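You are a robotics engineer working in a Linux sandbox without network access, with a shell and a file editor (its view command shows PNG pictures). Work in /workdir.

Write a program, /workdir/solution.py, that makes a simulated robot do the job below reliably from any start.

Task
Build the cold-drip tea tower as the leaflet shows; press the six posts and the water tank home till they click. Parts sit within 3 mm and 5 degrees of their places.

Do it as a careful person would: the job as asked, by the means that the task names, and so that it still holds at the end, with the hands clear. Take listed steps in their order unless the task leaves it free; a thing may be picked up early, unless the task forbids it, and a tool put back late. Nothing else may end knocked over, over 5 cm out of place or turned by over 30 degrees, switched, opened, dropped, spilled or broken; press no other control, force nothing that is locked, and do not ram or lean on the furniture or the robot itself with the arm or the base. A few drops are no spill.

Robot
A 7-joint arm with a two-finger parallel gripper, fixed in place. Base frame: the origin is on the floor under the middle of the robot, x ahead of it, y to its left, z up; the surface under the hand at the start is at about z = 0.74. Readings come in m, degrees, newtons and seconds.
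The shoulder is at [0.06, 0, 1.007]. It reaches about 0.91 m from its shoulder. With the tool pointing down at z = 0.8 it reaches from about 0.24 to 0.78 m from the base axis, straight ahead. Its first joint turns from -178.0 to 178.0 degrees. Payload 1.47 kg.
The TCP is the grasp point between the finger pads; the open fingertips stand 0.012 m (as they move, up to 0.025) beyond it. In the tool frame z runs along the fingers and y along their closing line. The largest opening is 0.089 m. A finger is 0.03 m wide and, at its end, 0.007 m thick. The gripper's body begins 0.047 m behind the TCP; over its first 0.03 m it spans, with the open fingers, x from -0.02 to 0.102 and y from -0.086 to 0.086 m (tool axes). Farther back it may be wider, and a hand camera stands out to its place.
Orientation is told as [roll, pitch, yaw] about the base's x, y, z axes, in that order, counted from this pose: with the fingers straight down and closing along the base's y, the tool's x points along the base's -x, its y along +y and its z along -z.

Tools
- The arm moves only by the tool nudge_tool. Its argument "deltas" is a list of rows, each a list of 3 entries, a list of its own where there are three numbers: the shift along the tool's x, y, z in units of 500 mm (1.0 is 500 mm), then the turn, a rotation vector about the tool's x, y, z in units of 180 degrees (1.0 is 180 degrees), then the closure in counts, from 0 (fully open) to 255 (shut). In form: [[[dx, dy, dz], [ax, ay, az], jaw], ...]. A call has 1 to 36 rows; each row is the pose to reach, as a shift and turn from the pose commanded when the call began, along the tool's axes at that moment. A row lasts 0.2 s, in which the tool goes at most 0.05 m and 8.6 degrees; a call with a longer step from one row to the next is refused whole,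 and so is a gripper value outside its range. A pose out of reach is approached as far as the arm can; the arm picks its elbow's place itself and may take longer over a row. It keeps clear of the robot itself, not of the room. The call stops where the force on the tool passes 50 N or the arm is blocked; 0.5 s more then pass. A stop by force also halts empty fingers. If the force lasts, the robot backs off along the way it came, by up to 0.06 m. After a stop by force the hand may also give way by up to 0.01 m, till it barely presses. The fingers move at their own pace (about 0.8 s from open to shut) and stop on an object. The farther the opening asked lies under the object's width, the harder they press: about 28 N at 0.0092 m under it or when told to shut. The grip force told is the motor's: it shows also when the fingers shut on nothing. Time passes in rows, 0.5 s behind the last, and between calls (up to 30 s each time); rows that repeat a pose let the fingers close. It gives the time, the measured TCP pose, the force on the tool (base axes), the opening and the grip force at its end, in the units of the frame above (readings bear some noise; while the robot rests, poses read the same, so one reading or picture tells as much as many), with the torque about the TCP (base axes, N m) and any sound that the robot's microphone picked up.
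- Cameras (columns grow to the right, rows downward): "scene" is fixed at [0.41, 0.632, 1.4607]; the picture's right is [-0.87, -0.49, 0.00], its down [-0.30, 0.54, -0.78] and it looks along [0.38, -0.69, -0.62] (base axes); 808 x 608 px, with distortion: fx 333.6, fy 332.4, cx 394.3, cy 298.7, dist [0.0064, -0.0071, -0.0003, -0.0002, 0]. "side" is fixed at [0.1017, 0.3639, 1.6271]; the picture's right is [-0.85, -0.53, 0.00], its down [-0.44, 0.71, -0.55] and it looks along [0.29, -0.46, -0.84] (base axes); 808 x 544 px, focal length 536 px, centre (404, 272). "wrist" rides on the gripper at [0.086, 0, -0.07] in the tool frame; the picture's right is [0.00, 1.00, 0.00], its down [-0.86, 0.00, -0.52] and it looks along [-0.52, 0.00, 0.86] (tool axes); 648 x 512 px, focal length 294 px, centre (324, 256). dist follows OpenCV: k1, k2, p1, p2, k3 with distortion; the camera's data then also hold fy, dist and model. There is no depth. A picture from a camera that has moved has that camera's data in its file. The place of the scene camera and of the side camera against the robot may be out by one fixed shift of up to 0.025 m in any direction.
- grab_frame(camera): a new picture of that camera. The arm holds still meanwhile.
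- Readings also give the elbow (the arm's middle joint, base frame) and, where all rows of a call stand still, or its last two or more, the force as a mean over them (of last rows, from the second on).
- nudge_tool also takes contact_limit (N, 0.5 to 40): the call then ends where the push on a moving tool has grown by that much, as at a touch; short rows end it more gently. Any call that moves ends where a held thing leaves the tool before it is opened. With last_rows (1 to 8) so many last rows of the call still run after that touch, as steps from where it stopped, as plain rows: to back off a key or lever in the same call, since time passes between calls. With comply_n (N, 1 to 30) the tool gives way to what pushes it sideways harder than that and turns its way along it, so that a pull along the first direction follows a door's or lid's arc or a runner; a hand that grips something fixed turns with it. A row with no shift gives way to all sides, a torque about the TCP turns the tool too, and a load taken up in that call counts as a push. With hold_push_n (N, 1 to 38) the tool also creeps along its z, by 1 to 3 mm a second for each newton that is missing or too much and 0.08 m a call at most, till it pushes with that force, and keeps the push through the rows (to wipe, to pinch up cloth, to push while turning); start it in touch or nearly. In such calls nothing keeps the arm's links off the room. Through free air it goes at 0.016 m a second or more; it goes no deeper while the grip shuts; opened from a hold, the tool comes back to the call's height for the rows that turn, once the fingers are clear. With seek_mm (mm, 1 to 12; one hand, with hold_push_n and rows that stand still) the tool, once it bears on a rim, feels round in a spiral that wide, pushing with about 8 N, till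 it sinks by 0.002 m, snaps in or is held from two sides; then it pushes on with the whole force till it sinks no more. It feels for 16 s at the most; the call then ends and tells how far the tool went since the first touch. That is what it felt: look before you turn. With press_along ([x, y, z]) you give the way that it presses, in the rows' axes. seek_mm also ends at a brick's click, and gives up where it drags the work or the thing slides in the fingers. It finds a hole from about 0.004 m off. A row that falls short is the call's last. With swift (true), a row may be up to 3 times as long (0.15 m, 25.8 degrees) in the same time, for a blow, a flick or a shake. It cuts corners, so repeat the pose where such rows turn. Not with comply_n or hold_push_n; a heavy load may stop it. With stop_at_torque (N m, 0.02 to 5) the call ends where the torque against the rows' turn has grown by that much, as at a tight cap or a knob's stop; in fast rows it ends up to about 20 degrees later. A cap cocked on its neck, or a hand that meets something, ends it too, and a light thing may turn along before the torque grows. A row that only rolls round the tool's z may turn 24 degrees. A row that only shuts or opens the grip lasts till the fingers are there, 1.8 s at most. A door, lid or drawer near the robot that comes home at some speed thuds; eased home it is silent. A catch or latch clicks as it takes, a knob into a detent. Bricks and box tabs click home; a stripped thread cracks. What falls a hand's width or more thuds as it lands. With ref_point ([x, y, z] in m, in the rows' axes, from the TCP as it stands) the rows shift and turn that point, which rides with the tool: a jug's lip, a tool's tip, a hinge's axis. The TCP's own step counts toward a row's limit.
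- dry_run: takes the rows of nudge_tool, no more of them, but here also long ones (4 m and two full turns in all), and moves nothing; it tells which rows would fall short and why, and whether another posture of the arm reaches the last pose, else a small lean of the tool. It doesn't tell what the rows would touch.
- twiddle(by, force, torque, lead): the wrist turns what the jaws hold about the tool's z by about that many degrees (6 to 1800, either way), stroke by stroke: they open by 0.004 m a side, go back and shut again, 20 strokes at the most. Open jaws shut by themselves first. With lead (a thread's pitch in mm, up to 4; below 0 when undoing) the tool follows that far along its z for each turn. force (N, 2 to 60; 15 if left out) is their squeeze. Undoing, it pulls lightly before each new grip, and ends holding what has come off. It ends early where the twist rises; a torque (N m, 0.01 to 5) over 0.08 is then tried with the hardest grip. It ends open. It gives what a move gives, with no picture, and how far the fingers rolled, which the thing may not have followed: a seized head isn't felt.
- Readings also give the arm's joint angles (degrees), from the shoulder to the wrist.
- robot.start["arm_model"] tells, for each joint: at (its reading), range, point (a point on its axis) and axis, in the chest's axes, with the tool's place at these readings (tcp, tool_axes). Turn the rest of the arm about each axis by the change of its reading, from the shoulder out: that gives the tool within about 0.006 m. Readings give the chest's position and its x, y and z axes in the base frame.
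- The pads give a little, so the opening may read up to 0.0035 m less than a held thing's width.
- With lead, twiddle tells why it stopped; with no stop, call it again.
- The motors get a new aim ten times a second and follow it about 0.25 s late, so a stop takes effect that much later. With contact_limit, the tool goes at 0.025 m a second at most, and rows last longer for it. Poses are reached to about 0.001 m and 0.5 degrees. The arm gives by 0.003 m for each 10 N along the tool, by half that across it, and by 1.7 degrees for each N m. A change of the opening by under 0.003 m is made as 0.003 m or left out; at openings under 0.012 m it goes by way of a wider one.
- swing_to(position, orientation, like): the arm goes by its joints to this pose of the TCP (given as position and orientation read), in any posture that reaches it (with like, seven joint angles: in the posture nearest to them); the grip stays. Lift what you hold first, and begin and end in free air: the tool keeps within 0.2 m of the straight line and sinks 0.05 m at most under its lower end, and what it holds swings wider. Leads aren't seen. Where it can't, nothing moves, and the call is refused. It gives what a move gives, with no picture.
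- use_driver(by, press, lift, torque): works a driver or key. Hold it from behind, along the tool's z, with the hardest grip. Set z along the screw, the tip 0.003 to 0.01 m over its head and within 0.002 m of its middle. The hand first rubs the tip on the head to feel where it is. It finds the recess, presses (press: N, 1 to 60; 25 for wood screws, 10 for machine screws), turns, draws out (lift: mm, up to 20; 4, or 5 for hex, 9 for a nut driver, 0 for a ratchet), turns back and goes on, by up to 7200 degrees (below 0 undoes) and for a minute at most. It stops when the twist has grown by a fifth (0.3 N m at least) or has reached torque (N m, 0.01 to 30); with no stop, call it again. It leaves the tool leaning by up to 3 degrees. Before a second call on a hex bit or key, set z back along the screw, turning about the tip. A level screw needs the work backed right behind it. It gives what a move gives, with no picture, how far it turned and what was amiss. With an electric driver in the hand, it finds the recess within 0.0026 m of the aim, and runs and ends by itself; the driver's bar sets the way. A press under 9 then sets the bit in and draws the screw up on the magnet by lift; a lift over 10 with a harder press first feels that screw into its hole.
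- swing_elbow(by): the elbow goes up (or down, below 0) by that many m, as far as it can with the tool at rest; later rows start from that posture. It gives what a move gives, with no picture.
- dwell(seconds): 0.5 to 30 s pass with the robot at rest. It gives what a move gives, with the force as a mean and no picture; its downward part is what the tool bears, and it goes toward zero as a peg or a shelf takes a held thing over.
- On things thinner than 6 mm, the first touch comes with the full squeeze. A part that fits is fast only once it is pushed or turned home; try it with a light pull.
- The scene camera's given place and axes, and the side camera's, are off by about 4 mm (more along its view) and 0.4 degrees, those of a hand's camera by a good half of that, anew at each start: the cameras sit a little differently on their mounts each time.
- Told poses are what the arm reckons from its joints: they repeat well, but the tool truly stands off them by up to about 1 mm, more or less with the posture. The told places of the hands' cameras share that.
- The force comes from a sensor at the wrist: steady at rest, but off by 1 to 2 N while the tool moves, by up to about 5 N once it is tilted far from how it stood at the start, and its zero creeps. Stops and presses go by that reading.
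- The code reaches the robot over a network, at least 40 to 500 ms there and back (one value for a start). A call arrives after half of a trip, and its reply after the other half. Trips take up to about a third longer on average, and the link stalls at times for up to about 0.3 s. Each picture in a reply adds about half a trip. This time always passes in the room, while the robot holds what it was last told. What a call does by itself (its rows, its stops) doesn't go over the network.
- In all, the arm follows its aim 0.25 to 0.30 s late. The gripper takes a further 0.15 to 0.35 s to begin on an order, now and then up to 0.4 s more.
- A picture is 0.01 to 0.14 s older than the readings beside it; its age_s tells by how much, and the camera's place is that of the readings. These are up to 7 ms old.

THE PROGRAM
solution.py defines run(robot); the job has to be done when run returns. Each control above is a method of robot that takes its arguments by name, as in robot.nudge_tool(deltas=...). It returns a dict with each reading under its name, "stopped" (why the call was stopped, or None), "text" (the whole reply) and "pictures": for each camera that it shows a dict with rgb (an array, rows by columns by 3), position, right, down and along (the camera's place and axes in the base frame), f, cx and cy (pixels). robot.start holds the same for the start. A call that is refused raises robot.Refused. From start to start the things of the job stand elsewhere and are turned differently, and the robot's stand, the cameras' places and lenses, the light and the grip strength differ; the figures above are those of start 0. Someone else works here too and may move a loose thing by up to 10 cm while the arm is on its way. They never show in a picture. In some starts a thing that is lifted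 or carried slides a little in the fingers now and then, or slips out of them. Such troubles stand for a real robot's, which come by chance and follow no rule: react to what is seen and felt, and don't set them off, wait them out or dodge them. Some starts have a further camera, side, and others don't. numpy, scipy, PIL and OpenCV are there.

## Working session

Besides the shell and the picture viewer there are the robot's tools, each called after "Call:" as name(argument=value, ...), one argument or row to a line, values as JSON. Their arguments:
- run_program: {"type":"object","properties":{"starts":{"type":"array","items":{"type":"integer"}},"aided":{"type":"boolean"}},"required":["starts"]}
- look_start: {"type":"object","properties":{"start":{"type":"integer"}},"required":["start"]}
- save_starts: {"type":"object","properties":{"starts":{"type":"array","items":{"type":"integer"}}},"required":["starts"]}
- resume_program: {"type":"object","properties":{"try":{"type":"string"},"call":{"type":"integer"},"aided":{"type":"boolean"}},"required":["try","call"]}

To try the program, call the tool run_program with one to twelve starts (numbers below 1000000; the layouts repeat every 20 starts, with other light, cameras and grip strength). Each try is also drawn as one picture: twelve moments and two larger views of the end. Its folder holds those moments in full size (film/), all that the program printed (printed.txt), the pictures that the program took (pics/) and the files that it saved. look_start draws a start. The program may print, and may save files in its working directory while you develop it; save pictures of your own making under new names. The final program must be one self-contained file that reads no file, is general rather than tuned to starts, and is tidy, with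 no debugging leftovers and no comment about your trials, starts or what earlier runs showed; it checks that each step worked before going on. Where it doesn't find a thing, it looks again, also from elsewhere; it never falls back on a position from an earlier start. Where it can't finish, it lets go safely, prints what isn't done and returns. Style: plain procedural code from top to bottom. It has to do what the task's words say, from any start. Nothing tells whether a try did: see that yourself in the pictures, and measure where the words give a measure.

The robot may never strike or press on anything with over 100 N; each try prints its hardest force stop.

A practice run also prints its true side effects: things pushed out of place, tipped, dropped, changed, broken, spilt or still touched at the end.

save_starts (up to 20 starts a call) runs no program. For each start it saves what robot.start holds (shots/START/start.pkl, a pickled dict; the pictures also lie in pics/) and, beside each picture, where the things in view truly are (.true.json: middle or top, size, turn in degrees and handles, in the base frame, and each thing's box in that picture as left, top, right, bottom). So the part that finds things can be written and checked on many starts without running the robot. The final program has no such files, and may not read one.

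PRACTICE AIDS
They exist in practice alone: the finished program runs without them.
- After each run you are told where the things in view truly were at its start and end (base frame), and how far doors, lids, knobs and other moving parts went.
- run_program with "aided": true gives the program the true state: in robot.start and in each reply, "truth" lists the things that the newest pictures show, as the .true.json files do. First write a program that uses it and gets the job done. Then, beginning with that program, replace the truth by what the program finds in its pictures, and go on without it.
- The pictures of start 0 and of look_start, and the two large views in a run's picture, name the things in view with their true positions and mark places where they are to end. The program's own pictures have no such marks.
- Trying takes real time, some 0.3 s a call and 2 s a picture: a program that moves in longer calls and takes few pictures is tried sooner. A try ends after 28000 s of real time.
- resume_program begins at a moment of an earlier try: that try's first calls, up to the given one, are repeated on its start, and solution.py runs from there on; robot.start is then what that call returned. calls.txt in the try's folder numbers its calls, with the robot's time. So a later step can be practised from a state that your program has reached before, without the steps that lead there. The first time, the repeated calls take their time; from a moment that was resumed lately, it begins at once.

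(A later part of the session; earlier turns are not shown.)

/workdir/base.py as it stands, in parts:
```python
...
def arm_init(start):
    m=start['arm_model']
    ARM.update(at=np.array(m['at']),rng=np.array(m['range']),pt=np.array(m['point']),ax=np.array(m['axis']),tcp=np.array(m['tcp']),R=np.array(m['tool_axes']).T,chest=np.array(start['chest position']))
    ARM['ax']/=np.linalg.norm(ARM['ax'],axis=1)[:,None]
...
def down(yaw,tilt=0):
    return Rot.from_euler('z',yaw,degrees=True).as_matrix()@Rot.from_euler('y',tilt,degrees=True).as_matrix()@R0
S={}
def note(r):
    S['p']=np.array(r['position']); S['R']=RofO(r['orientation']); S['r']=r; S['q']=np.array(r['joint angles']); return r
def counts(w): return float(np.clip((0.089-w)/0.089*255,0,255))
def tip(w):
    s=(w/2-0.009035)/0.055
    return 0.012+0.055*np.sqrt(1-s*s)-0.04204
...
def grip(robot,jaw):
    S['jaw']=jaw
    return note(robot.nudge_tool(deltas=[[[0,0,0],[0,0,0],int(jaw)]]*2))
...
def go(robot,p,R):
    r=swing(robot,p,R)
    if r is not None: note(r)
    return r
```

View /workdir/v/a.png

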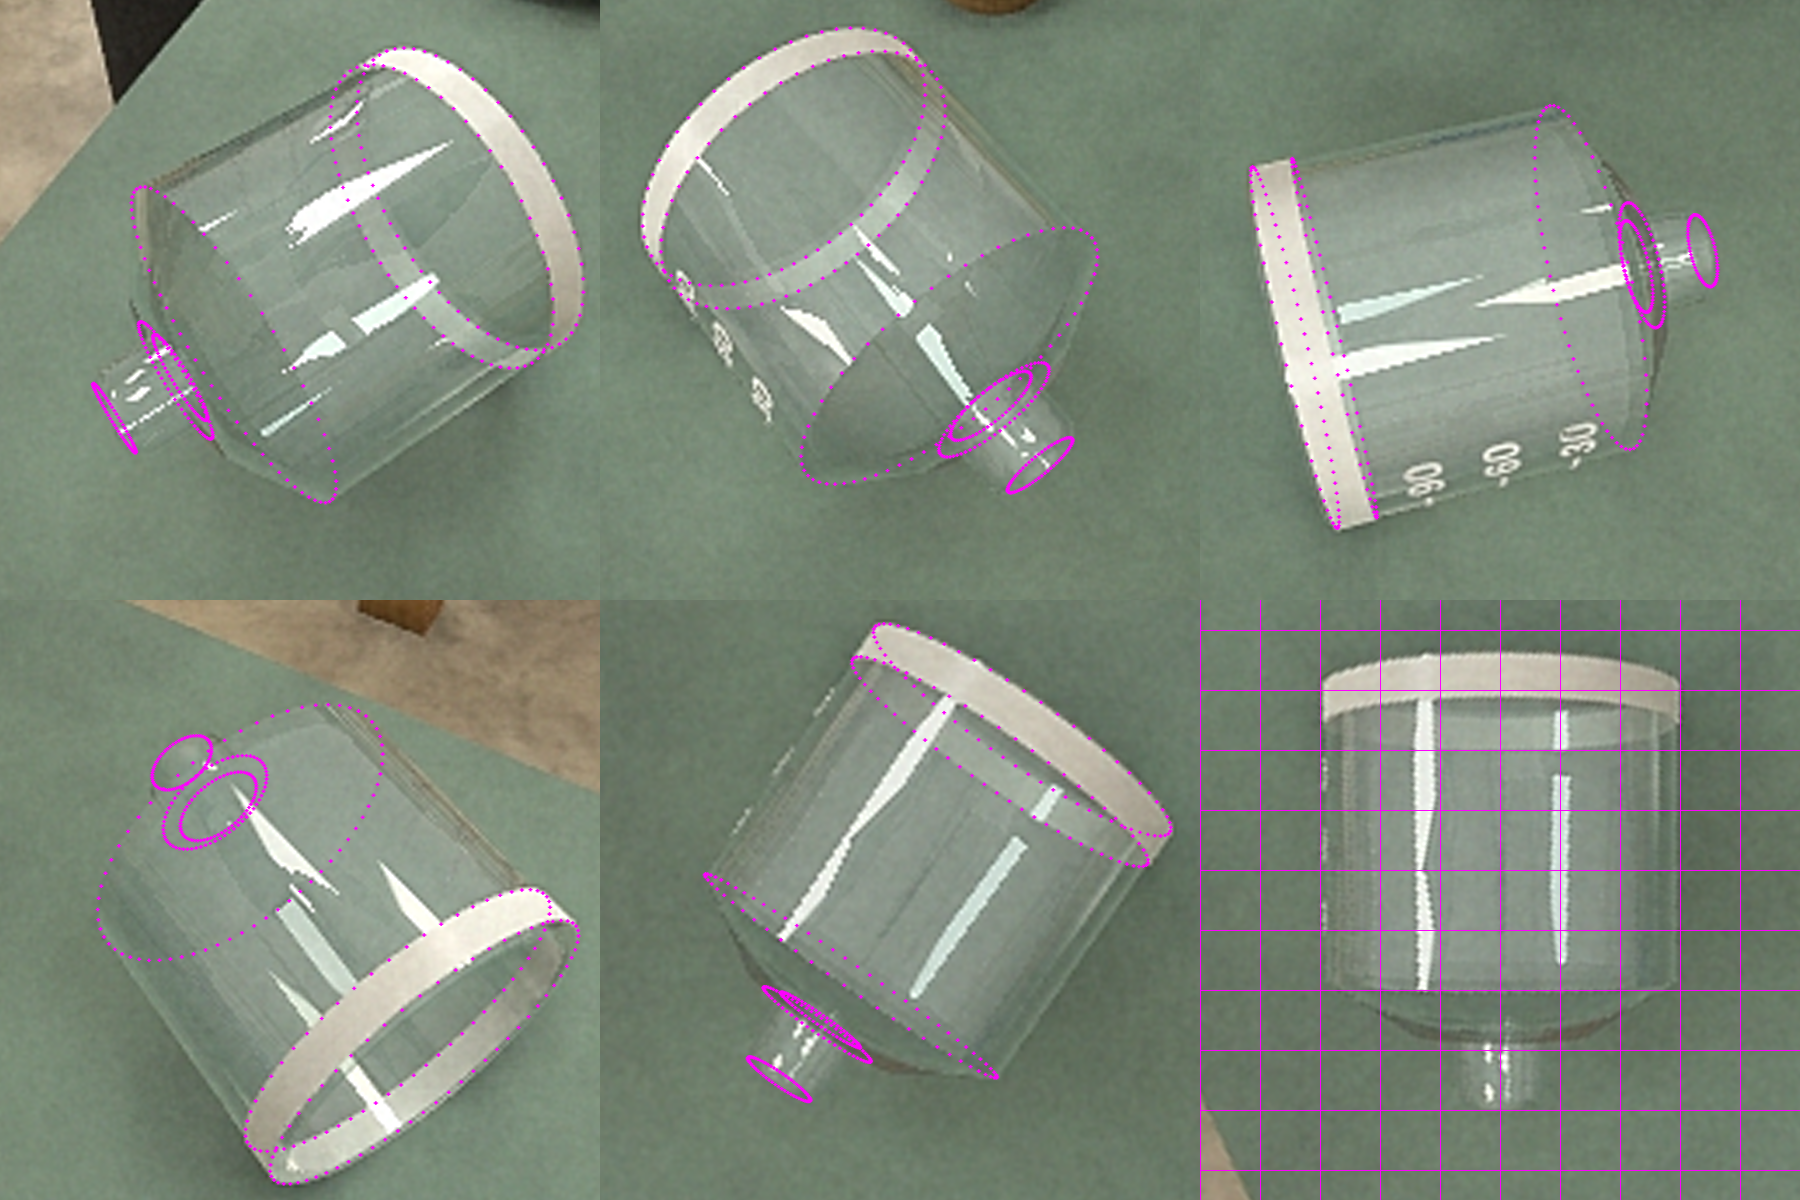

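View /workdir/v/b.png

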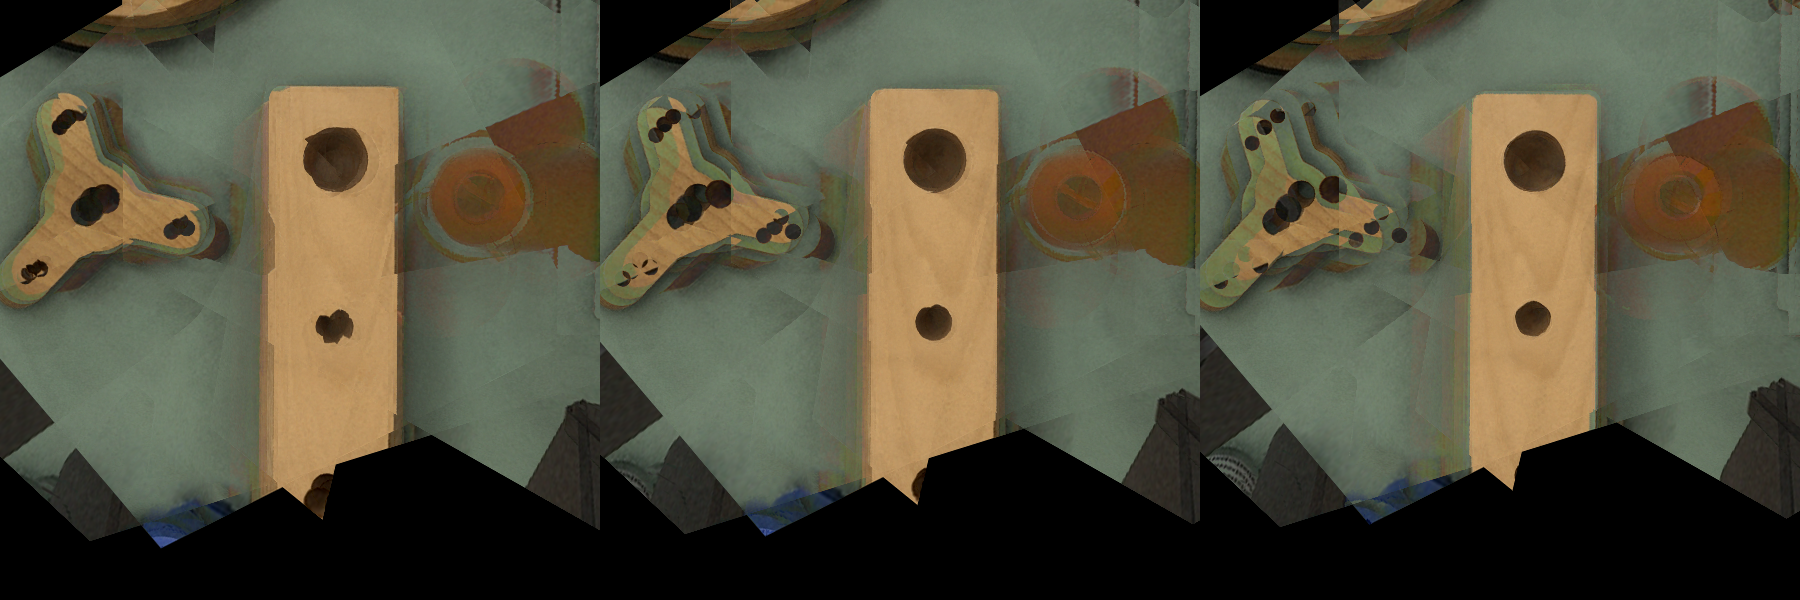

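```bash
cd /workdir; cat >> base.py <<'E'
def move(robot,p,R=None,jaw=None,step=.03,turn=7,hold=0,**kw):
    R=S['cR'] if R is None else R
    if jaw is not None: S['jaw']=jaw
    d=S['cR'].T@(np.array(p)-S['cp']); a=Rot.from_matrix(S['cR'].T@R).as_rotvec(degrees=True)
    n=int(min(36-hold,max(1,np.ceil(np.linalg.norm(d)/step),np.ceil(np.linalg.norm(a)/turn))))
    rows=[[(d*k/n/.5).tolist(),(a*k/n/180).tolist(),int(S['jaw'])] for k in list(range(1,n+1))+[n]*hold]
    r=note(robot.nudge_tool(deltas=rows,**kw))
    if r['stopped'] or 'hold_push_n' in kw or np.linalg.norm(S['p']-p)>.002: S['cp'],S['cR']=S['p'].copy(),S['R'].copy()
    else: S['cp'],S['cR']=np.array(p,float),R
    return r
def goto(robot,p,R):
    r=go(robot,p,R); S['cp'],S['cR']=np.array(p,float),R
    return r
def settle(robot,p,R,n=4):
    for k in range(n):
        e=np.array(p)-S['p']
        if np.linalg.norm(e[:2])<.0004: break
        move(robot,S['cp']+.7*e*[1,1,0],hold=1)
def short(r,t=None):
    s='t=%.0f p=%s o=%s F=%s w=%.1f'%(r['clock'],(np.array(r['position'])*1000).round(1).tolist(),r['orientation'],r['force'],r['opening']*1000)
    return s+' stop=%s '%r['stopped']+' / '.join(l for l in r['text'].split('\n') if l.split(':')[0] not in ('clock','position','orientation','force','moment','opening','finger_force','joint angles','elbow','chest position','chest axes','mean force') and not l.startswith('joints allow'))+str([k for k in r if k not in ['stopped', 'text', 'clock', 'position', 'orientation', 'force', 'mean force', 'moment', 'opening', 'finger_force', 'joint angles', 'elbow', 'chest position', 'chest axes', 'pictures','truth'] and not k.startswith('joints')] or '')
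E
cat base.py > solution.py; cat >> solution.py <<'E'
def run(robot):
    arm_init(robot.start); note(robot.start); S['jaw']=0; S['cp']=S['p'].copy(); S['cR']=S['R'].copy()
    T0=.7397
    OUT=[]
    def snap(tag):
        r=robot.grab_frame(camera='wrist'); OUT.append((tag,r['pictures']['wrist'],S['p'].copy(),S['R'].copy(),S['r']['opening']))
        pickle.dump(OUT,open('views.pkl','wb'))
    def azi(c): return np.degrees(np.arctan2(c[1],c[0]-.06))
    def job(n,c,z0,grip_z,w,dst,zdst,depth,yaw0=None,yaw1=None,press=0,high=1.05):
        c=np.array(c)/1000; dst=np.array(dst)/1000
        R=down(azi(c)+180 if yaw0 is None else yaw0); R1=down(azi(dst)+180 if yaw1 is None else yaw1)
        off=grip_z+tip(w)
        print('=====',n)
        S['jaw']=counts(w+.02)
        goto(robot,[*c,high],R); move(robot,[*c,T0+z0+off+.04]); settle(robot,[*c,0],R)
        move(robot,[*c,T0+z0+off],step=.008,contact_limit=8); settle(robot,[*c,0],R)
        r=grip(robot,255); print('grip',short(r)); off=S['p'][2]-T0-z0
        move(robot,S['cp']+[0,0,.025],step=.008); move(robot,[*c,high]); snap(n+' hand')
        goto(robot,[*dst,max(high,T0+zdst+off+depth+.02)],R1)
        z=T0+zdst+off
        move(robot,[*dst,z+depth+.004]); settle(robot,[*dst,0],R1); print('above',short(S['r'])); snap(n+' above')
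        r=move(robot,[*dst,z-.004],step=.002,contact_limit=6); print('down dz=%.1f'%((S['p'][2]-z)*1000),short(r))
        if press:
            for F in (10,18,26,34):
                r=move(robot,S['cp'],hold=6,hold_push_n=F); print('push',F,'dz=%.1f'%((S['p'][2]-z)*1000),short(r))
                if 'click' in r['text']: break
            r=move(robot,S['cp'],hold=4,hold_push_n=3); print('relax dz=%.1f'%((S['p'][2]-z)*1000),short(r))
        snap(n+' in')
        r=grip(robot,counts(w+.014)); print('open',short(r))
        move(robot,S['cp']+[0,0,.05],step=.01); snap(n+' done'); move(robot,[*dst,max(high,S['p'][2])])
    F=np.array([421.4,-123.83]); a0=np.degrees(np.arctan2(-96.68+123.83,483.75-421.4))
    def at(R,a): return F+R*np.array([np.cos(np.radians(a)),np.sin(np.radians(a))])
    job('carafe',(270.78,-59.94),0,.060,.041,F,.016,.007,high=1.0)
    d=np.array([-7.24,51.5])
    for k in range(3):
        job('thick',np.array([339.67,145.39])+d*(k-1),.007,.080,.021,at(68,a0+120*k),.012,.011,yaw0=188,press=1)
    ya=np.degrees(np.arctan2(118.99-135.35,611.7-545.74))+120
    u=np.array([np.cos(np.radians(ya)),np.sin(np.radians(ya))])
    job('large',np.array([545.74,135.35])+48*u,0,.003,.027,at(48,a0+120),.121,.014,yaw0=ya,yaw1=a0+120,high=1.0)
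    job('amber',(599.48,-298.73),0,.045,.052,F,.136-.022,.023)
    job('infuser',(354.34,-485.5),0,.037,.054,F,.184-.035,.036,high=1.08)
    job('dish',(442.13,-498.46),0,.009,.054,F,.196-.0075,.008)
    for k in range(3):
        job('thin',np.array([284.34,137.66])+d*(k-1),.007,.070,.015,at(46,a0+120*k),.136-.010,.011,yaw0=188,yaw1=a0+120*k+(180 if k==0 else 0),press=1,high=1.12)
    ya=np.degrees(np.arctan2(-313.29+302.95,450.05-405.18))+120
    u=np.array([np.cos(np.radians(ya)),np.sin(np.radians(ya))])
    job('small',np.array([405.18,-302.95])+40*u,0,.003,.027,at(40,a0+120),.219,.014,yaw0=ya,yaw1=a0+120,high=1.08)
    job('nozzle',(228.38,-519.1),0,.027,.030,F,.234-.021,.022,yaw0=226,high=1.1)
    print('===== tank')
    ax=np.array([np.cos(np.radians(63.95)),np.sin(np.radians(63.95)),0]); b=np.array([.25139,-.40384,.7689])
    th=np.radians(45); Z=np.array([0,0,1.])
    zt=-ax*np.sin(th)-Z*np.cos(th); xt=-ax*np.cos(th)+Z*np.sin(th); R=np.stack([xt,np.cross(zt,xt),zt],1)
    p=b+ax*.047-zt*.004
    S['jaw']=0
    goto(robot,p+[0,0,.25],R); move(robot,p-zt*.05+[0,0,.02]); snap('tank pre'); move(robot,p-zt*.04); move(robot,p,step=.008,contact_limit=8); print(short(S['r']))
    r=grip(robot,255); print(short(r)); bt=S['R'].T@(b-S['p']); at_=S['R'].T@ax
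    move(robot,S['cp']+[0,0,.025],step=.008); move(robot,S['cp']+[0,0,.25]); snap('tank hand')
    R1=down(azi(F/1000)+180,-45)
    print('axis',R1@at_)
    tgt=np.r_[F/1000,T0+.255-.0125]
    goto(robot,[.3,-.35,1.12],down(120,-45))
    for yaw in (90,):
        R1=down(azi(F/1000)+yaw,-45); p=tgt-R1@bt
        goto(robot,p+[0,0,.05],R1); print(short(S['r']),S['q']); move(robot,p+[0,0,.017]); settle(robot,p,R1); snap('tank above')
        r=move(robot,p-[0,0,.004],step=.002,contact_limit=6); print('down dz=%.1f'%((S['p'][2]-p[2])*1000),short(r))
        for Fz in (10,18,26,34):
            r=move(robot,S['cp'],hold=6,hold_push_n=Fz,press_along=(S['cR'].T@-Z).tolist()); print('push',Fz,'dz=%.1f'%((S['p'][2]-p[2])*1000),short(r))
            if 'click' in r['text']: break
        snap('tank in')
        r=grip(robot,0); move(robot,S['cp']-R1[:,2]*.06,step=.01); snap('tank done'); move(robot,S['cp']+[0,0,.04])
    goto(robot,[.3,-.3,1.15],down(140))
    job('lid',(271.43,-224.88),0,.015,.017,F,.255-.0125+.07-.0075,.008,high=1.14)
    for y in (180,90,270):
        goto(robot,[*(F/1000),1.15],down(azi(F/1000)+y)); snap('end')
    goto(robot,[.3,-.4,1.15],down(120))
    robot.grab_frame(camera='side')
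E
```

```text
(no output)
```

Call:
run_program(
  starts=[0],
  aided=true,
)

```text
start 0: the program ran to its end; ended at 565 s after 357 calls; force stops 0; side effects: none; picture: runs/007_start0/film.png
truly, at the start (base frame, m): tower foot middle [0.421, -0.123, 0.751], turned 174.0 degrees; small carafe middle [0.271, -0.059, 0.779], turned 133.0 degrees; large oak shelf middle [0.541, 0.152, 0.747], turned 16.0 degrees; amber brewing glass middle [0.599, -0.298, 0.775], turned -60.0 degrees; steel infuser middle [0.354, -0.485, 0.763], turned 58.0 degrees; drip dish middle [0.442, -0.498, 0.748], turned 6.0 degrees; small oak shelf middle [0.397, -0.311, 0.747], turned 137.0 degrees; drip nozzle middle [0.232, -0.515, 0.761], turned 136.0 degrees; tank lid middle [0.271, -0.224, 0.753], turned 180.0 degrees; thick post middle [0.333, 0.197, 0.808], turned -82.0 degrees; thick post middle [0.34, 0.146, 0.808], turned -82.0 degrees; thick post middle [0.347, 0.094, 0.808], turned -82.0 degrees; thin post middle [0.277, 0.19, 0.8], turned -82.0 degrees; thin post middle [0.284, 0.138, 0.8], turned -82.0 degrees; thin post middle [0.292, 0.087, 0.8], turned -82.0 degrees; water tank middle [0.267, -0.371, 0.769], turned -26.0 degrees
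truly, at the end (base frame, m): tower foot middle [0.42, -0.123, 0.751], turned 173.0 degrees; small carafe middle [0.42, -0.124, 0.794], turned 129.0 degrees; large oak shelf middle [0.406, -0.113, 0.868], turned 54.0 degrees; amber brewing glass middle [0.421, -0.124, 0.888], turned -50.0 degrees; steel infuser middle [0.421, -0.125, 0.911], turned 98.0 degrees; drip dish middle [0.421, -0.124, 0.936], turned 39.0 degrees; small oak shelf middle [0.42, -0.136, 0.965], turned 174.0 degrees; drip nozzle middle [0.427, -0.126, 0.972], turned 74.0 degrees; tank lid middle [0.422, -0.124, 1.058], turned -152.0 degrees; thick post middle [0.413, -0.191, 0.812], turned -118.0 degrees; thick post middle [0.366, -0.083, 0.812], turned -96.0 degrees; thick post middle [0.483, -0.096, 0.812], turned -103.0 degrees; thin post middle [0.416, -0.169, 0.917], turned 3.0 degrees; thin post middle [0.384, -0.096, 0.917], turned -126.0 degrees; thin post middle [0.463, -0.105, 0.917], turned -66.0 degrees; water tank middle [0.422, -0.125, 1.016], turned -99.0 degrees
-0.7, 0.5, -0.6] w=28.1 stop=stopped in row 8: the force on the tool changed by as much as was asked; the commanded pose now lies on the row's line, as far along as the tool got stopped in row 8: the force on the tool changed by as much as was asked; the commanded pose now lies on the row's line, as far along as the tool got['stopped in row 8']
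open t=440 p=[389.2, -100.0, 995.1] o=[0.1, 0.0, 143.5] F=[-0.1, 0.3, 0.2] w=41.3 stop=None 
===== nozzle
grip t=458 p=[228.3, -519.4, 792.0] o=[0.0, 0.1, -134.2] F=[0.1, 0.1, 0.5] w=30.0 stop=None 
above t=467 p=[421.7, -124.0, 1031.6] o=[-0.1, 0.1, 160.9] F=[-0.2, 0.1, -1.0] w=30.0 stop=None 
down dz=-1.4 t=471 p=[421.2, -123.7, 1003.6] o=[0.0, 0.1, 160.9] F=[-1.5, 1.3, 3.3] w=30.0 stop=None 
open t=474 p=[421.0, -123.6, 1003.6] o=[-0.1, 0.0, 160.9] F=[0.1, 0.1, 0.0] w=44.5 stop=None 
===== tank
t=486 p=[273.4, -358.9, 771.9] o=[0.3, 44.8, 64.2] F=[-0.4, -0.4, -0.2] w=88.5 stop=None 
t=488 p=[273.3, -358.9, 772.0] o=[-0.3, 45.0, 63.8] F=[-0.2, -0.7, 0.3] w=57.7 stop=None 
axis [3.54189185e-04 1.02494885e-03 9.99999412e-01]
t=498 p=[420.5, -126.9, 1082.7] o=[0.1, -45.0, 71.2] F=[0.2, 0.5, -1.1] w=57.7 stop=None  [-39.  -10.2  -5.  116.4  39.2  95.1  61. ]
down dz=-0.6 t=507 p=[420.8, -126.8, 1031.6] o=[0.1, -45.0, 71.3] F=[0.1, 0.7, 1.1] w=57.7 stop=stopped in row 11: the force on the tool changed by as much as was asked; the commanded pose now lies on the row's line, as far along as the tool got stopped in row 11: the force on the tool changed by as much as was asked; the commanded pose now lies on the row's line, as far along as the tool got['stopped in row 11']
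push 10 dz=-0.9 t=509 p=[420.7, -127.2, 1031.3] o=[-0.2, -45.0, 71.5] F=[-0.4, 2.8, 9.1] w=57.7 stop=None 
push 18 dz=-1.2 t=511 p=[421.2, -127.4, 1031.0] o=[-0.2, -45.1, 71.6] F=[-2.6, 3.9, 16.7] w=57.7 stop=None 
push 26 dz=-2.3 t=514 p=[421.2, -127.3, 1029.9] o=[-0.4, -45.1, 71.8] F=[-4.8, 5.4, 25.5] w=57.7 stop=None heard: snap['heard']
push 34 dz=-15.2 t=516 p=[420.9, -128.7, 1017.0] o=[-0.6, -45.2, 71.6] F=[-4.9, 2.5, 24.6] w=56.9 stop=None heard: snap['heard']
===== lid
grip t=537 p=[271.2, -224.5, 780.0] o=[0.1, -0.1, 133.0] F=[0.0, 0.1, 0.0] w=17.5 stop=None 
above t=544 p=[421.5, -123.8, 1097.4] o=[0.0, -0.1, 161.1] F=[-0.1, 0.2, 0.1] w=17.5 stop=None 
down dz=-0.7 t=547 p=[421.8, -123.8, 1084.3] o=[0.1, 0.0, 161.1] F=[-0.6, 0.1, 4.8] w=17.5 stop=None 
open t=550 p=[421.7, -123.7, 1084.3] o=[0.1, 0.1, 161.1] F=[0.0, -0.2, 0.2] w=30.8 stop=None
```

```bash
cd /workdir; sed -e 's/the force on the tool changed by as much as was asked; the commanded pose now lies on the row.s line, as far along as the tool got//g' runs/007_start0/printed.txt | cut -c1-200 | head -100; python3 - <<'E'
import pickle,cv2,numpy as np
O=pickle.load(open('runs/007_start0/views.pkl','rb'))
print([(i,o[0]) for i,o in enumerate(O)])
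def tile(os,cols,out):
    a=[]
    for o in os:
        im=o[1]['rgb'][::-1,::-1,::-1][60:440,134:514].copy(); cv2.putText(im,o[0],(3,14),0,.5,(0,0,255)); a.append(im)
    while len(a)%cols: a.append(a[0]*0)
    cv2.imwrite(out,np.vstack([np.hstack(a[i:i+cols]) for i in range(0,len(a),cols)]))
tile([O[i] for i in (1,3,5,6,7,16,17,18,19,21,22,23,25,26,27,29,30,31,33,35)],5,'v/a.png')
tile(O[44:],5,'v/b.png')
E
```

```text
===== carafe
grip t=13 p=[270.5, -60.1, 823.6] o=[0.1, 0.1, 163.9] F=[0.1, 0.0, 0.2] w=40.2 stop=None 
above t=22 p=[421.3, -123.7, 850.9] o=[0.0, -0.1, 161.1] F=[-0.2, 0.1, -0.5] w=40.2 stop=None 
down dz=-0.9 t=24 p=[422.1, -124.3, 838.7] o=[0.0, -0.1, 161.1] F=[-0.4, -0.1, 0.9] w=40.2 stop=stopped in row 8:  stopped in row 8: ['stopped in row 8']
open t=26 p=[421.5, -123.9, 838.8] o=[0.0, -0.1, 161.1] F=[-0.3, -0.4, 0.2] w=55.4 stop=None 
===== thick
grip t=38 p=[346.6, 94.2, 851.5] o=[0.0, 0.0, -172.0] F=[-0.1, -0.1, 0.0] w=20.7 stop=None 
above t=46 p=[483.8, -96.7, 871.7] o=[-0.1, 0.1, 167.0] F=[0.0, 0.3, -0.6] w=20.7 stop=None 
down dz=0.5 t=50 p=[484.0, -96.5, 857.0] o=[-0.1, 0.1, 167.0] F=[-0.1, 0.1, 0.7] w=20.7 stop=stopped in row 10:  stopped in row 10: ['stopped in row 10']
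push 10 dz=0.1 t=52 p=[486.1, -96.5, 856.6] o=[-0.1, 0.3, 167.0] F=[-1.7, 0.6, 10.4] w=20.7 stop=None 
push 18 dz=-0.9 t=54 p=[486.8, -96.6, 855.6] o=[-0.2, 0.6, 167.1] F=[-6.8, 2.0, 20.5] w=20.7 stop=None heard: snap['heard']
push 26 dz=-7.8 t=56 p=[488.1, -97.1, 848.7] o=[-0.2, 0.8, 167.1] F=[-3.2, 1.3, 20.0] w=20.7 stop=None 
push 34 dz=-30.0 t=58 p=[488.4, -96.7, 826.5] o=[-0.1, 1.1, 167.1] F=[-6.0, 2.3, 27.3] w=20.7 stop=None 
relax dz=-29.9 t=60 p=[488.3, -96.7, 826.6] o=[-0.1, 1.2, 167.1] F=[5.6, 0.8, 2.1] w=20.7 stop=None 
open t=62 p=[488.4, -96.7, 826.8] o=[-0.1, 1.2, 167.1] F=[0.1, -0.1, 0.8] w=35.5 stop=None 
===== thick
grip t=75 p=[339.4, 145.3, 851.8] o=[-0.1, 0.0, -172.1] F=[0.2, 0.3, 0.5] w=20.7 stop=None 
above t=83 p=[366.5, -83.2, 872.8] o=[0.1, 0.0, 164.6] F=[-0.4, 0.2, -0.3] w=20.7 stop=None 
down dz=1.9 t=86 p=[367.0, -83.1, 858.7] o=[0.1, -0.1, 164.6] F=[0.0, 0.3, 1.4] w=20.7 stop=stopped in row 10:  stopped in row 10: ['stopped in row 10']
push 10 dz=1.4 t=88 p=[368.9, -83.5, 858.2] o=[0.1, 0.0, 164.6] F=[-1.6, 0.5, 10.3] w=20.7 stop=None 
push 18 dz=0.3 t=90 p=[369.0, -83.9, 857.1] o=[0.0, 0.3, 164.6] F=[-6.5, 1.7, 17.1] w=20.7 stop=None heard: snap['heard']
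push 26 dz=-3.7 t=92 p=[370.0, -84.2, 853.1] o=[0.0, 0.4, 164.6] F=[-6.1, 1.2, 23.1] w=20.7 stop=None 
push 34 dz=-24.4 t=94 p=[371.4, -84.5, 832.4] o=[0.0, 0.6, 164.6] F=[-2.4, 0.2, 22.5] w=20.7 stop=None 
relax dz=-24.4 t=96 p=[370.8, -84.4, 832.4] o=[0.0, 0.6, 164.6] F=[4.5, -1.5, 4.7] w=20.7 stop=None 
open t=98 p=[370.8, -84.4, 832.4] o=[0.0, 0.6, 164.6] F=[0.0, -0.1, -0.2] w=35.5 stop=None 
===== thick
grip t=114 p=[332.2, 196.7, 852.2] o=[0.1, -0.2, -172.1] F=[0.3, 0.3, 0.2] w=20.7 stop=None 
above t=123 p=[413.8, -191.3, 872.7] o=[-0.1, -0.2, 151.8] F=[0.3, -0.1, -0.4] w=20.7 stop=None 
down dz=0.5 t=126 p=[414.2, -191.1, 857.7] o=[-0.1, -0.2, 151.8] F=[0.0, 0.3, 0.7] w=20.7 stop=stopped in row 10:  stopped in row 10: ['stopped in row 10']
push 10 dz=-0.2 t=128 p=[415.5, -191.7, 857.0] o=[-0.1, 0.2, 151.8] F=[-1.0, 0.2, 10.1] w=20.7 stop=None 
push 18 dz=-1.1 t=130 p=[415.5, -191.6, 856.1] o=[-0.1, 0.2, 151.8] F=[-5.6, 3.7, 17.9] w=20.7 stop=None heard: snap['heard']
push 26 dz=-8.6 t=133 p=[417.1, -192.2, 848.6] o=[-0.2, 0.5, 151.8] F=[-3.7, 2.3, 21.9] w=20.7 stop=None 
push 34 dz=-30.8 t=135 p=[418.3, -193.0, 826.4] o=[-0.1, 0.6, 151.8] F=[-2.2, 1.9, 24.0] w=20.7 stop=None 
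relax dz=-30.8 t=136 p=[416.7, -192.7, 826.4] o=[-0.1, 0.7, 151.7] F=[3.8, -2.0, 2.6] w=20.7 stop=None 
open t=139 p=[416.7, -192.7, 826.5] o=[-0.1, 0.6, 151.6] F=[0.1, -0.1, 0.3] w=35.5 stop=None 
===== large
grip t=152 p=[532.7, 181.3, 767.9] o=[0.1, 0.3, 106.2] F=[0.2, 0.0, 0.1] w=28.1 stop=None 
above t=163 p=[382.4, -95.3, 906.9] o=[0.3, -0.1, 143.3] F=[-0.1, 0.2, -0.4] w=28.1 stop=None 
down dz=8.7 t=166 p=[383.4, -94.9, 897.6] o=[0.2, 0.1, 143.4] F=[-0.8, 0.3, -0.2] w=28.1 stop=stopped in row 8:  stopped in row 8: ['stopped in row 8']
open t=168 p=[383.2, -95.0, 898.8] o=[0.2, 0.1, 143.4] F=[0.1, -0.1, 0.4] w=41.0 stop=None 
===== amber
grip t=185 p=[599.2, -298.5, 807.3] o=[-0.1, 0.3, 150.8] F=[-0.2, -0.5, 0.2] w=51.1 stop=None 
above t=197 p=[421.7, -123.6, 948.2] o=[-0.1, -0.1, 161.1] F=[0.5, -0.1, -0.4] w=51.1 stop=None 
down dz=-1.2 t=201 p=[422.1, -123.8, 920.1] o=[-0.1, -0.1, 161.1] F=[-0.4, 0.1, 0.6] w=51.1 stop=stopped in row 16:  stopped in row 16: ['stopped in row 16']
open t=203 p=[422.1, -123.8, 920.1] o=[-0.1, -0.1, 161.1] F=[-0.3, -0.4, 0.4] w=66.7 stop=None 
===== infuser
grip t=220 p=[354.4, -485.3, 798.7] o=[-0.2, 0.1, 121.1] F=[0.2, -0.1, 0.2] w=53.4 stop=None 
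above t=230 p=[421.5, -123.9, 988.3] o=[0.0, 0.2, 161.0] F=[0.0, 0.1, -0.3] w=53.4 stop=None 
down dz=-2.0 t=235 p=[421.9, -124.2, 945.7] o=[-0.1, 0.2, 161.1] F=[-0.5, 0.2, 3.3] w=53.4 stop=None 
open t=237 p=[422.1, -124.1, 943.9] o=[-0.1, 0.2, 161.1] F=[0.0, -0.2, 0.0] w=67.5 stop=None 
===== dish
grip t=256 p=[442.1, -498.4, 770.8] o=[0.2, 0.0, 127.3] F=[0.2, 0.0, 0.4] w=53.0 stop=None 
above t=269 p=[420.6, -123.4, 970.4] o=[0.0, 0.0, 160.9] F=[0.2, -0.3, -0.4] w=53.0 stop=None 
down dz=-1.7 t=272 p=[422.1, -124.2, 957.6] o=[0.0, 0.0, 160.9] F=[-0.1, 0.5, 0.8] w=53.0 stop=stopped in row 9:  stopped in row 9: ['stopped in row 9']
open t=274 p=[421.6, -123.5, 957.9] o=[0.0, 0.0, 160.9] F=[0.1, 0.0, 0.5] w=68.3 stop=None 
===== thin
grip t=290 p=[291.5, 85.5, 842.2] o=[-0.2, 0.2, -172.2] F=[-0.1, 0.1, 0.3] w=14.8 stop=None 
above t=302 p=[463.8, -104.3, 976.7] o=[-0.1, 0.0, -156.4] F=[-0.2, 0.5, 0.2] w=14.8 stop=None 
down dz=-0.8 t=306 p=[463.9, -105.2, 960.4] o=[-0.1, 0.0, -156.4] F=[-0.5, 0.1, 1.4] w=14.8 stop=stopped in row 10:  stopped in row 10: ['stopped in row 10']
push 10 dz=-1.0 t=308 p=[464.9, -105.2, 960.2] o=[-0.1, 0.1, -156.3] F=[-2.0, 1.5, 9.2] w=14.8 stop=None 
push 18 dz=-2.1 t=310 p=[465.3, -105.1, 959.1] o=[-0.1, 0.4, -156.3] F=[-5.9, 2.2, 17.8] w=14.8 stop=None heard: snap['heard']
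push 26 dz=-13.2 t=312 p=[466.7, -104.3, 948.0] o=[0.0, 0.6, -156.3] F=[-2.9, 3.0, 20.5] w=14.8 stop=None 
push 34 dz=-37.9 t=314 p=[467.0, -103.5, 923.3] o=[0.1, 0.5, -156.2] F=[-7.0, 5.2, 26.4] w=14.8 stop=None 
relax dz=-37.4 t=316 p=[465.8, -104.0, 923.8] o=[0.1, 0.7, -156.2] F=[2.7, 1.8, 2.8] w=14.8 stop=None 
open t=318 p=[465.6, -103.9, 923.9] o=[0.2, 0.8, -156.2] F=[-0.1, -0.1, 0.4] w=29.6 stop=None 
===== thin
grip t=331 p=[284.4, 137.7, 841.6] o=[0.2, 0.0, -171.9] F=[0.1, -0.1, 0.4] w=14.8 stop=None 
above t=341 p=[384.2, -96.5, 975.8] o=[0.0, -0.1, 143.6] F=[0.1, -0.4, 0.0] w=14.8 stop=None 
down dz=7.5 t=344 p=[384.3, -96.9, 968.1] o=[0.0, -0.1, 143.6] F=[-0.1, 0.1, -0.2] w=14.8 stop=stopped in row 7:  stopped in row 7: ['stopped in row 7']
push 10 dz=-0.7 t=346 p=[385.4, -97.1, 959.9] o=[-0.1, 0.1, 143.6] F=[-1.6, 0.2, 8.9] w=14.8 stop=None 
push 18 dz=-1.9 t=348 p=[385.5, -97.4, 958.7] o=[-0.1, 0.5, 143.6] F=[-4.6, -0.2, 17.8] w=14.8 stop=None heard: snap['heard']
push 26 dz=-12.3 t=350 p=[387.1, -98.3, 948.3] o=[-0.1, 0.7, 143.6] F=[-3.0, -1.1, 20.4] w=14.8 stop=None 
push 34 dz=-37.0 t=352 p=[387.4, -98.9, 923.6] o=[-0.2, 0.6, 143.6] F=[-5.2, -1.9, 26.6] w=14.8 stop=None 
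relax dz=-37.2 t=354 p=[386.2, -97.9, 923.4] o=[-0.2, 0.6, 143.6] F=[1.6, -2.5, 4.1] w=14.8 stop=None 
open t=356 p=[386.2, -98.0, 923.6] o=[-0.2, 0.6, 143.6] F=[0.1, -0.2, 0.6] w=29.6 stop=None 
===== thin
grip t=374 p=[277.4, 189.3, 841.2] o=[0.0, 0.1, -172.1] F=[-0.1, 0.1, 0.2] w=14.8 stop=None 
above t=389 p=[416.1, -169.3, 975.3] o=[0.0, 0.0, -96.3] F=[0.0, 0.2, -0.4] w=14.8 stop=None 
down dz=9.3 t=391 p=[416.7, -169.6, 969.5] o=[0.0, 0.0, -96.3] F=[0.0, -0.1, 0.4] w=14.8 stop=stopped in row 7:  stopped in row 7: ['stopped in row 7']
push 10 dz=9.3 t=394 p=[417.1, -169.9, 969.5] o=[0.0, -0.1, -96.3] F=[-2.7, 0.5, 10.1] w=14.8 stop=None 
push 18 dz=8.8 t=396 p=[417.5, -171.0, 969.0] o=[0.2, -0.2, -96.4] F=[-3.5, 1.2, 17.9] w=15.2 stop=None 
push 26 dz=-4.2 t=398 p=[417.6, -171.3, 956.0] o=[0.0, -0.3, -96.4] F=[-5.0, 0.9, 19.3] w=15.2 stop=None 
push 34 dz=-25.9 t=400 p=[417.5, -171.2, 934.3] o=[0.1, -0.2, -96.4] F=[-9.6, 2.7, 28.8] w=14.8 stop=None 
relax dz=-27.0 t=402 p=[415.9, -169.6, 933.2] o=[-0.1, 0.0, -96.3] F=[-1.0, 0.2, 0.7] w=14.8 stop=None 
open t=403 p=[416.2, -169.4, 932.5] o=[-0.1, 0.0, -96.3] F=[0.0, -0.1, 0.6] w=29.6 stop=None 
===== small
grip t=422 p=[393.6, -265.0, 767.9] o=[-0.2, 0.0, 106.9] F=[-0.3, 0.1, 0.2] w=28.1 stop=None 
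above t=435 p=[390.1, -100.3, 1004.5] o=[0.0, 0.0, 143.5] F=[-0.2, 0.0, -0.5] w=28.1 stop=None 
down dz=7.7 t=438 p=[389.2, -100.0, 994.6] o=[0.1, 0.0, 143.5] F=[-0.7, 0.5, -0.6] w=28.1 stop=stopped in row 8:  stopped in row 8: ['stopped in row 8']
open t=440 p=[389.2, -100.0, 995.1] o=[0.1, 0.0, 143.5] F=[-0.1, 0.3, 0.2] w=41.3 stop=None 
===== nozzle
grip t=458 p=[228.3, -519.4, 792.0] o=[0.0, 0.1, -134.2] F=[0.1, 0.1, 0.5] w=30.0 stop=None 
above t=467 p=[421.7, -124.0, 1031.6] o=[-0.1, 0.1, 160.9] F=[-0.2, 0.1, -1.0] w=30.0 stop=None 
down dz=-1.4 t=471 p=[421.2, -123.7, 1003.6] o=[0.0, 0.1, 160.9] F=[-1.5, 1.3, 3.3] w=30.0 stop=None 
open t=474 p=[421.0, -123.6, 1003.6] o=[-0.1, 0.0, 160.9] F=[0.1, 0.1, 0.0] w=44.5 stop=None 
===== tank
t=486 p=[273.4, -358.9, 771.9] o=[0.3, 44.8, 64.2] F=[-0.4, -0.4, -0.2] w=88.5 stop=None 
t=488 p=[273.3, -358.9, 772.0] o=[-0.3, 45.0, 63.8] F=[-0.2, -0.7, 0.3] w=57.7 stop=None 
axis [3.54189185e-04 1.02494885e-03 9.99999412e-01]
t=498 p=[420.5, -126.9, 1082.7] o=[0.1, -45.0, 71.2] F=[0.2, 0.5, -1.1] w=57.7 stop=None  [-39.  -10.2  -5.  116.4  39.2  95.1  61. ]
[(0, 'carafe hand'), (1, 'carafe above'), (2, 'carafe in'), (3, 'carafe done'), (4, 'thick hand'), (5, 'thick above'), (6, 'thick in'), (7, 'thick done'), (8, 'thick hand'), (9, 'thick above'), (10, 'thick in'), (11, 'thick done'), (12, 'thick hand'), (13, 'thick above'), (14, 'thick in'), (15, 'thick done'), (16, 'large hand'), (17, 'large above'), (18, 'large in'), (19, 'large done'), (20, 'amber hand'), (21, 'amber above'), (22, 'amber in'), (23, 'amber done'), (24, 'infuser hand'), (25, 'infuser above'), (26, 'infuser in'), (27, 'infuser done'), (28, 'dish hand'), (29, 'dish above'), (30, 'dish in'), (31, 'dish done'), (32, 'thin hand'), (33, 'thin above'), (34, 'thin in'),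 (35, 'thin done'), (36, 'thin hand'), (37, 'thin above'), (38, 'thin in'), (39, 'thin done'), (40, 'thin hand'), (41, 'thin above'), (42, 'thin in'), (43, 'thin done'), (44, 'small hand'), (45, 'small above'), (46, 'small in'), (47, 'small done'), (48, 'nozzle hand'), (49, 'nozzle above'), (50, 'nozzle in'), (51, 'nozzle done'), (52, 'tank pre'), (53, 'tank hand'), (54, 'tank above'), (55, 'tank in'), (56, 'tank done'), (57, 'lid hand'), (58, 'lid above'), (59, 'lid in'), (60, 'lid done'), (61, 'end'), (62, 'end'), (63, 'end')]
```

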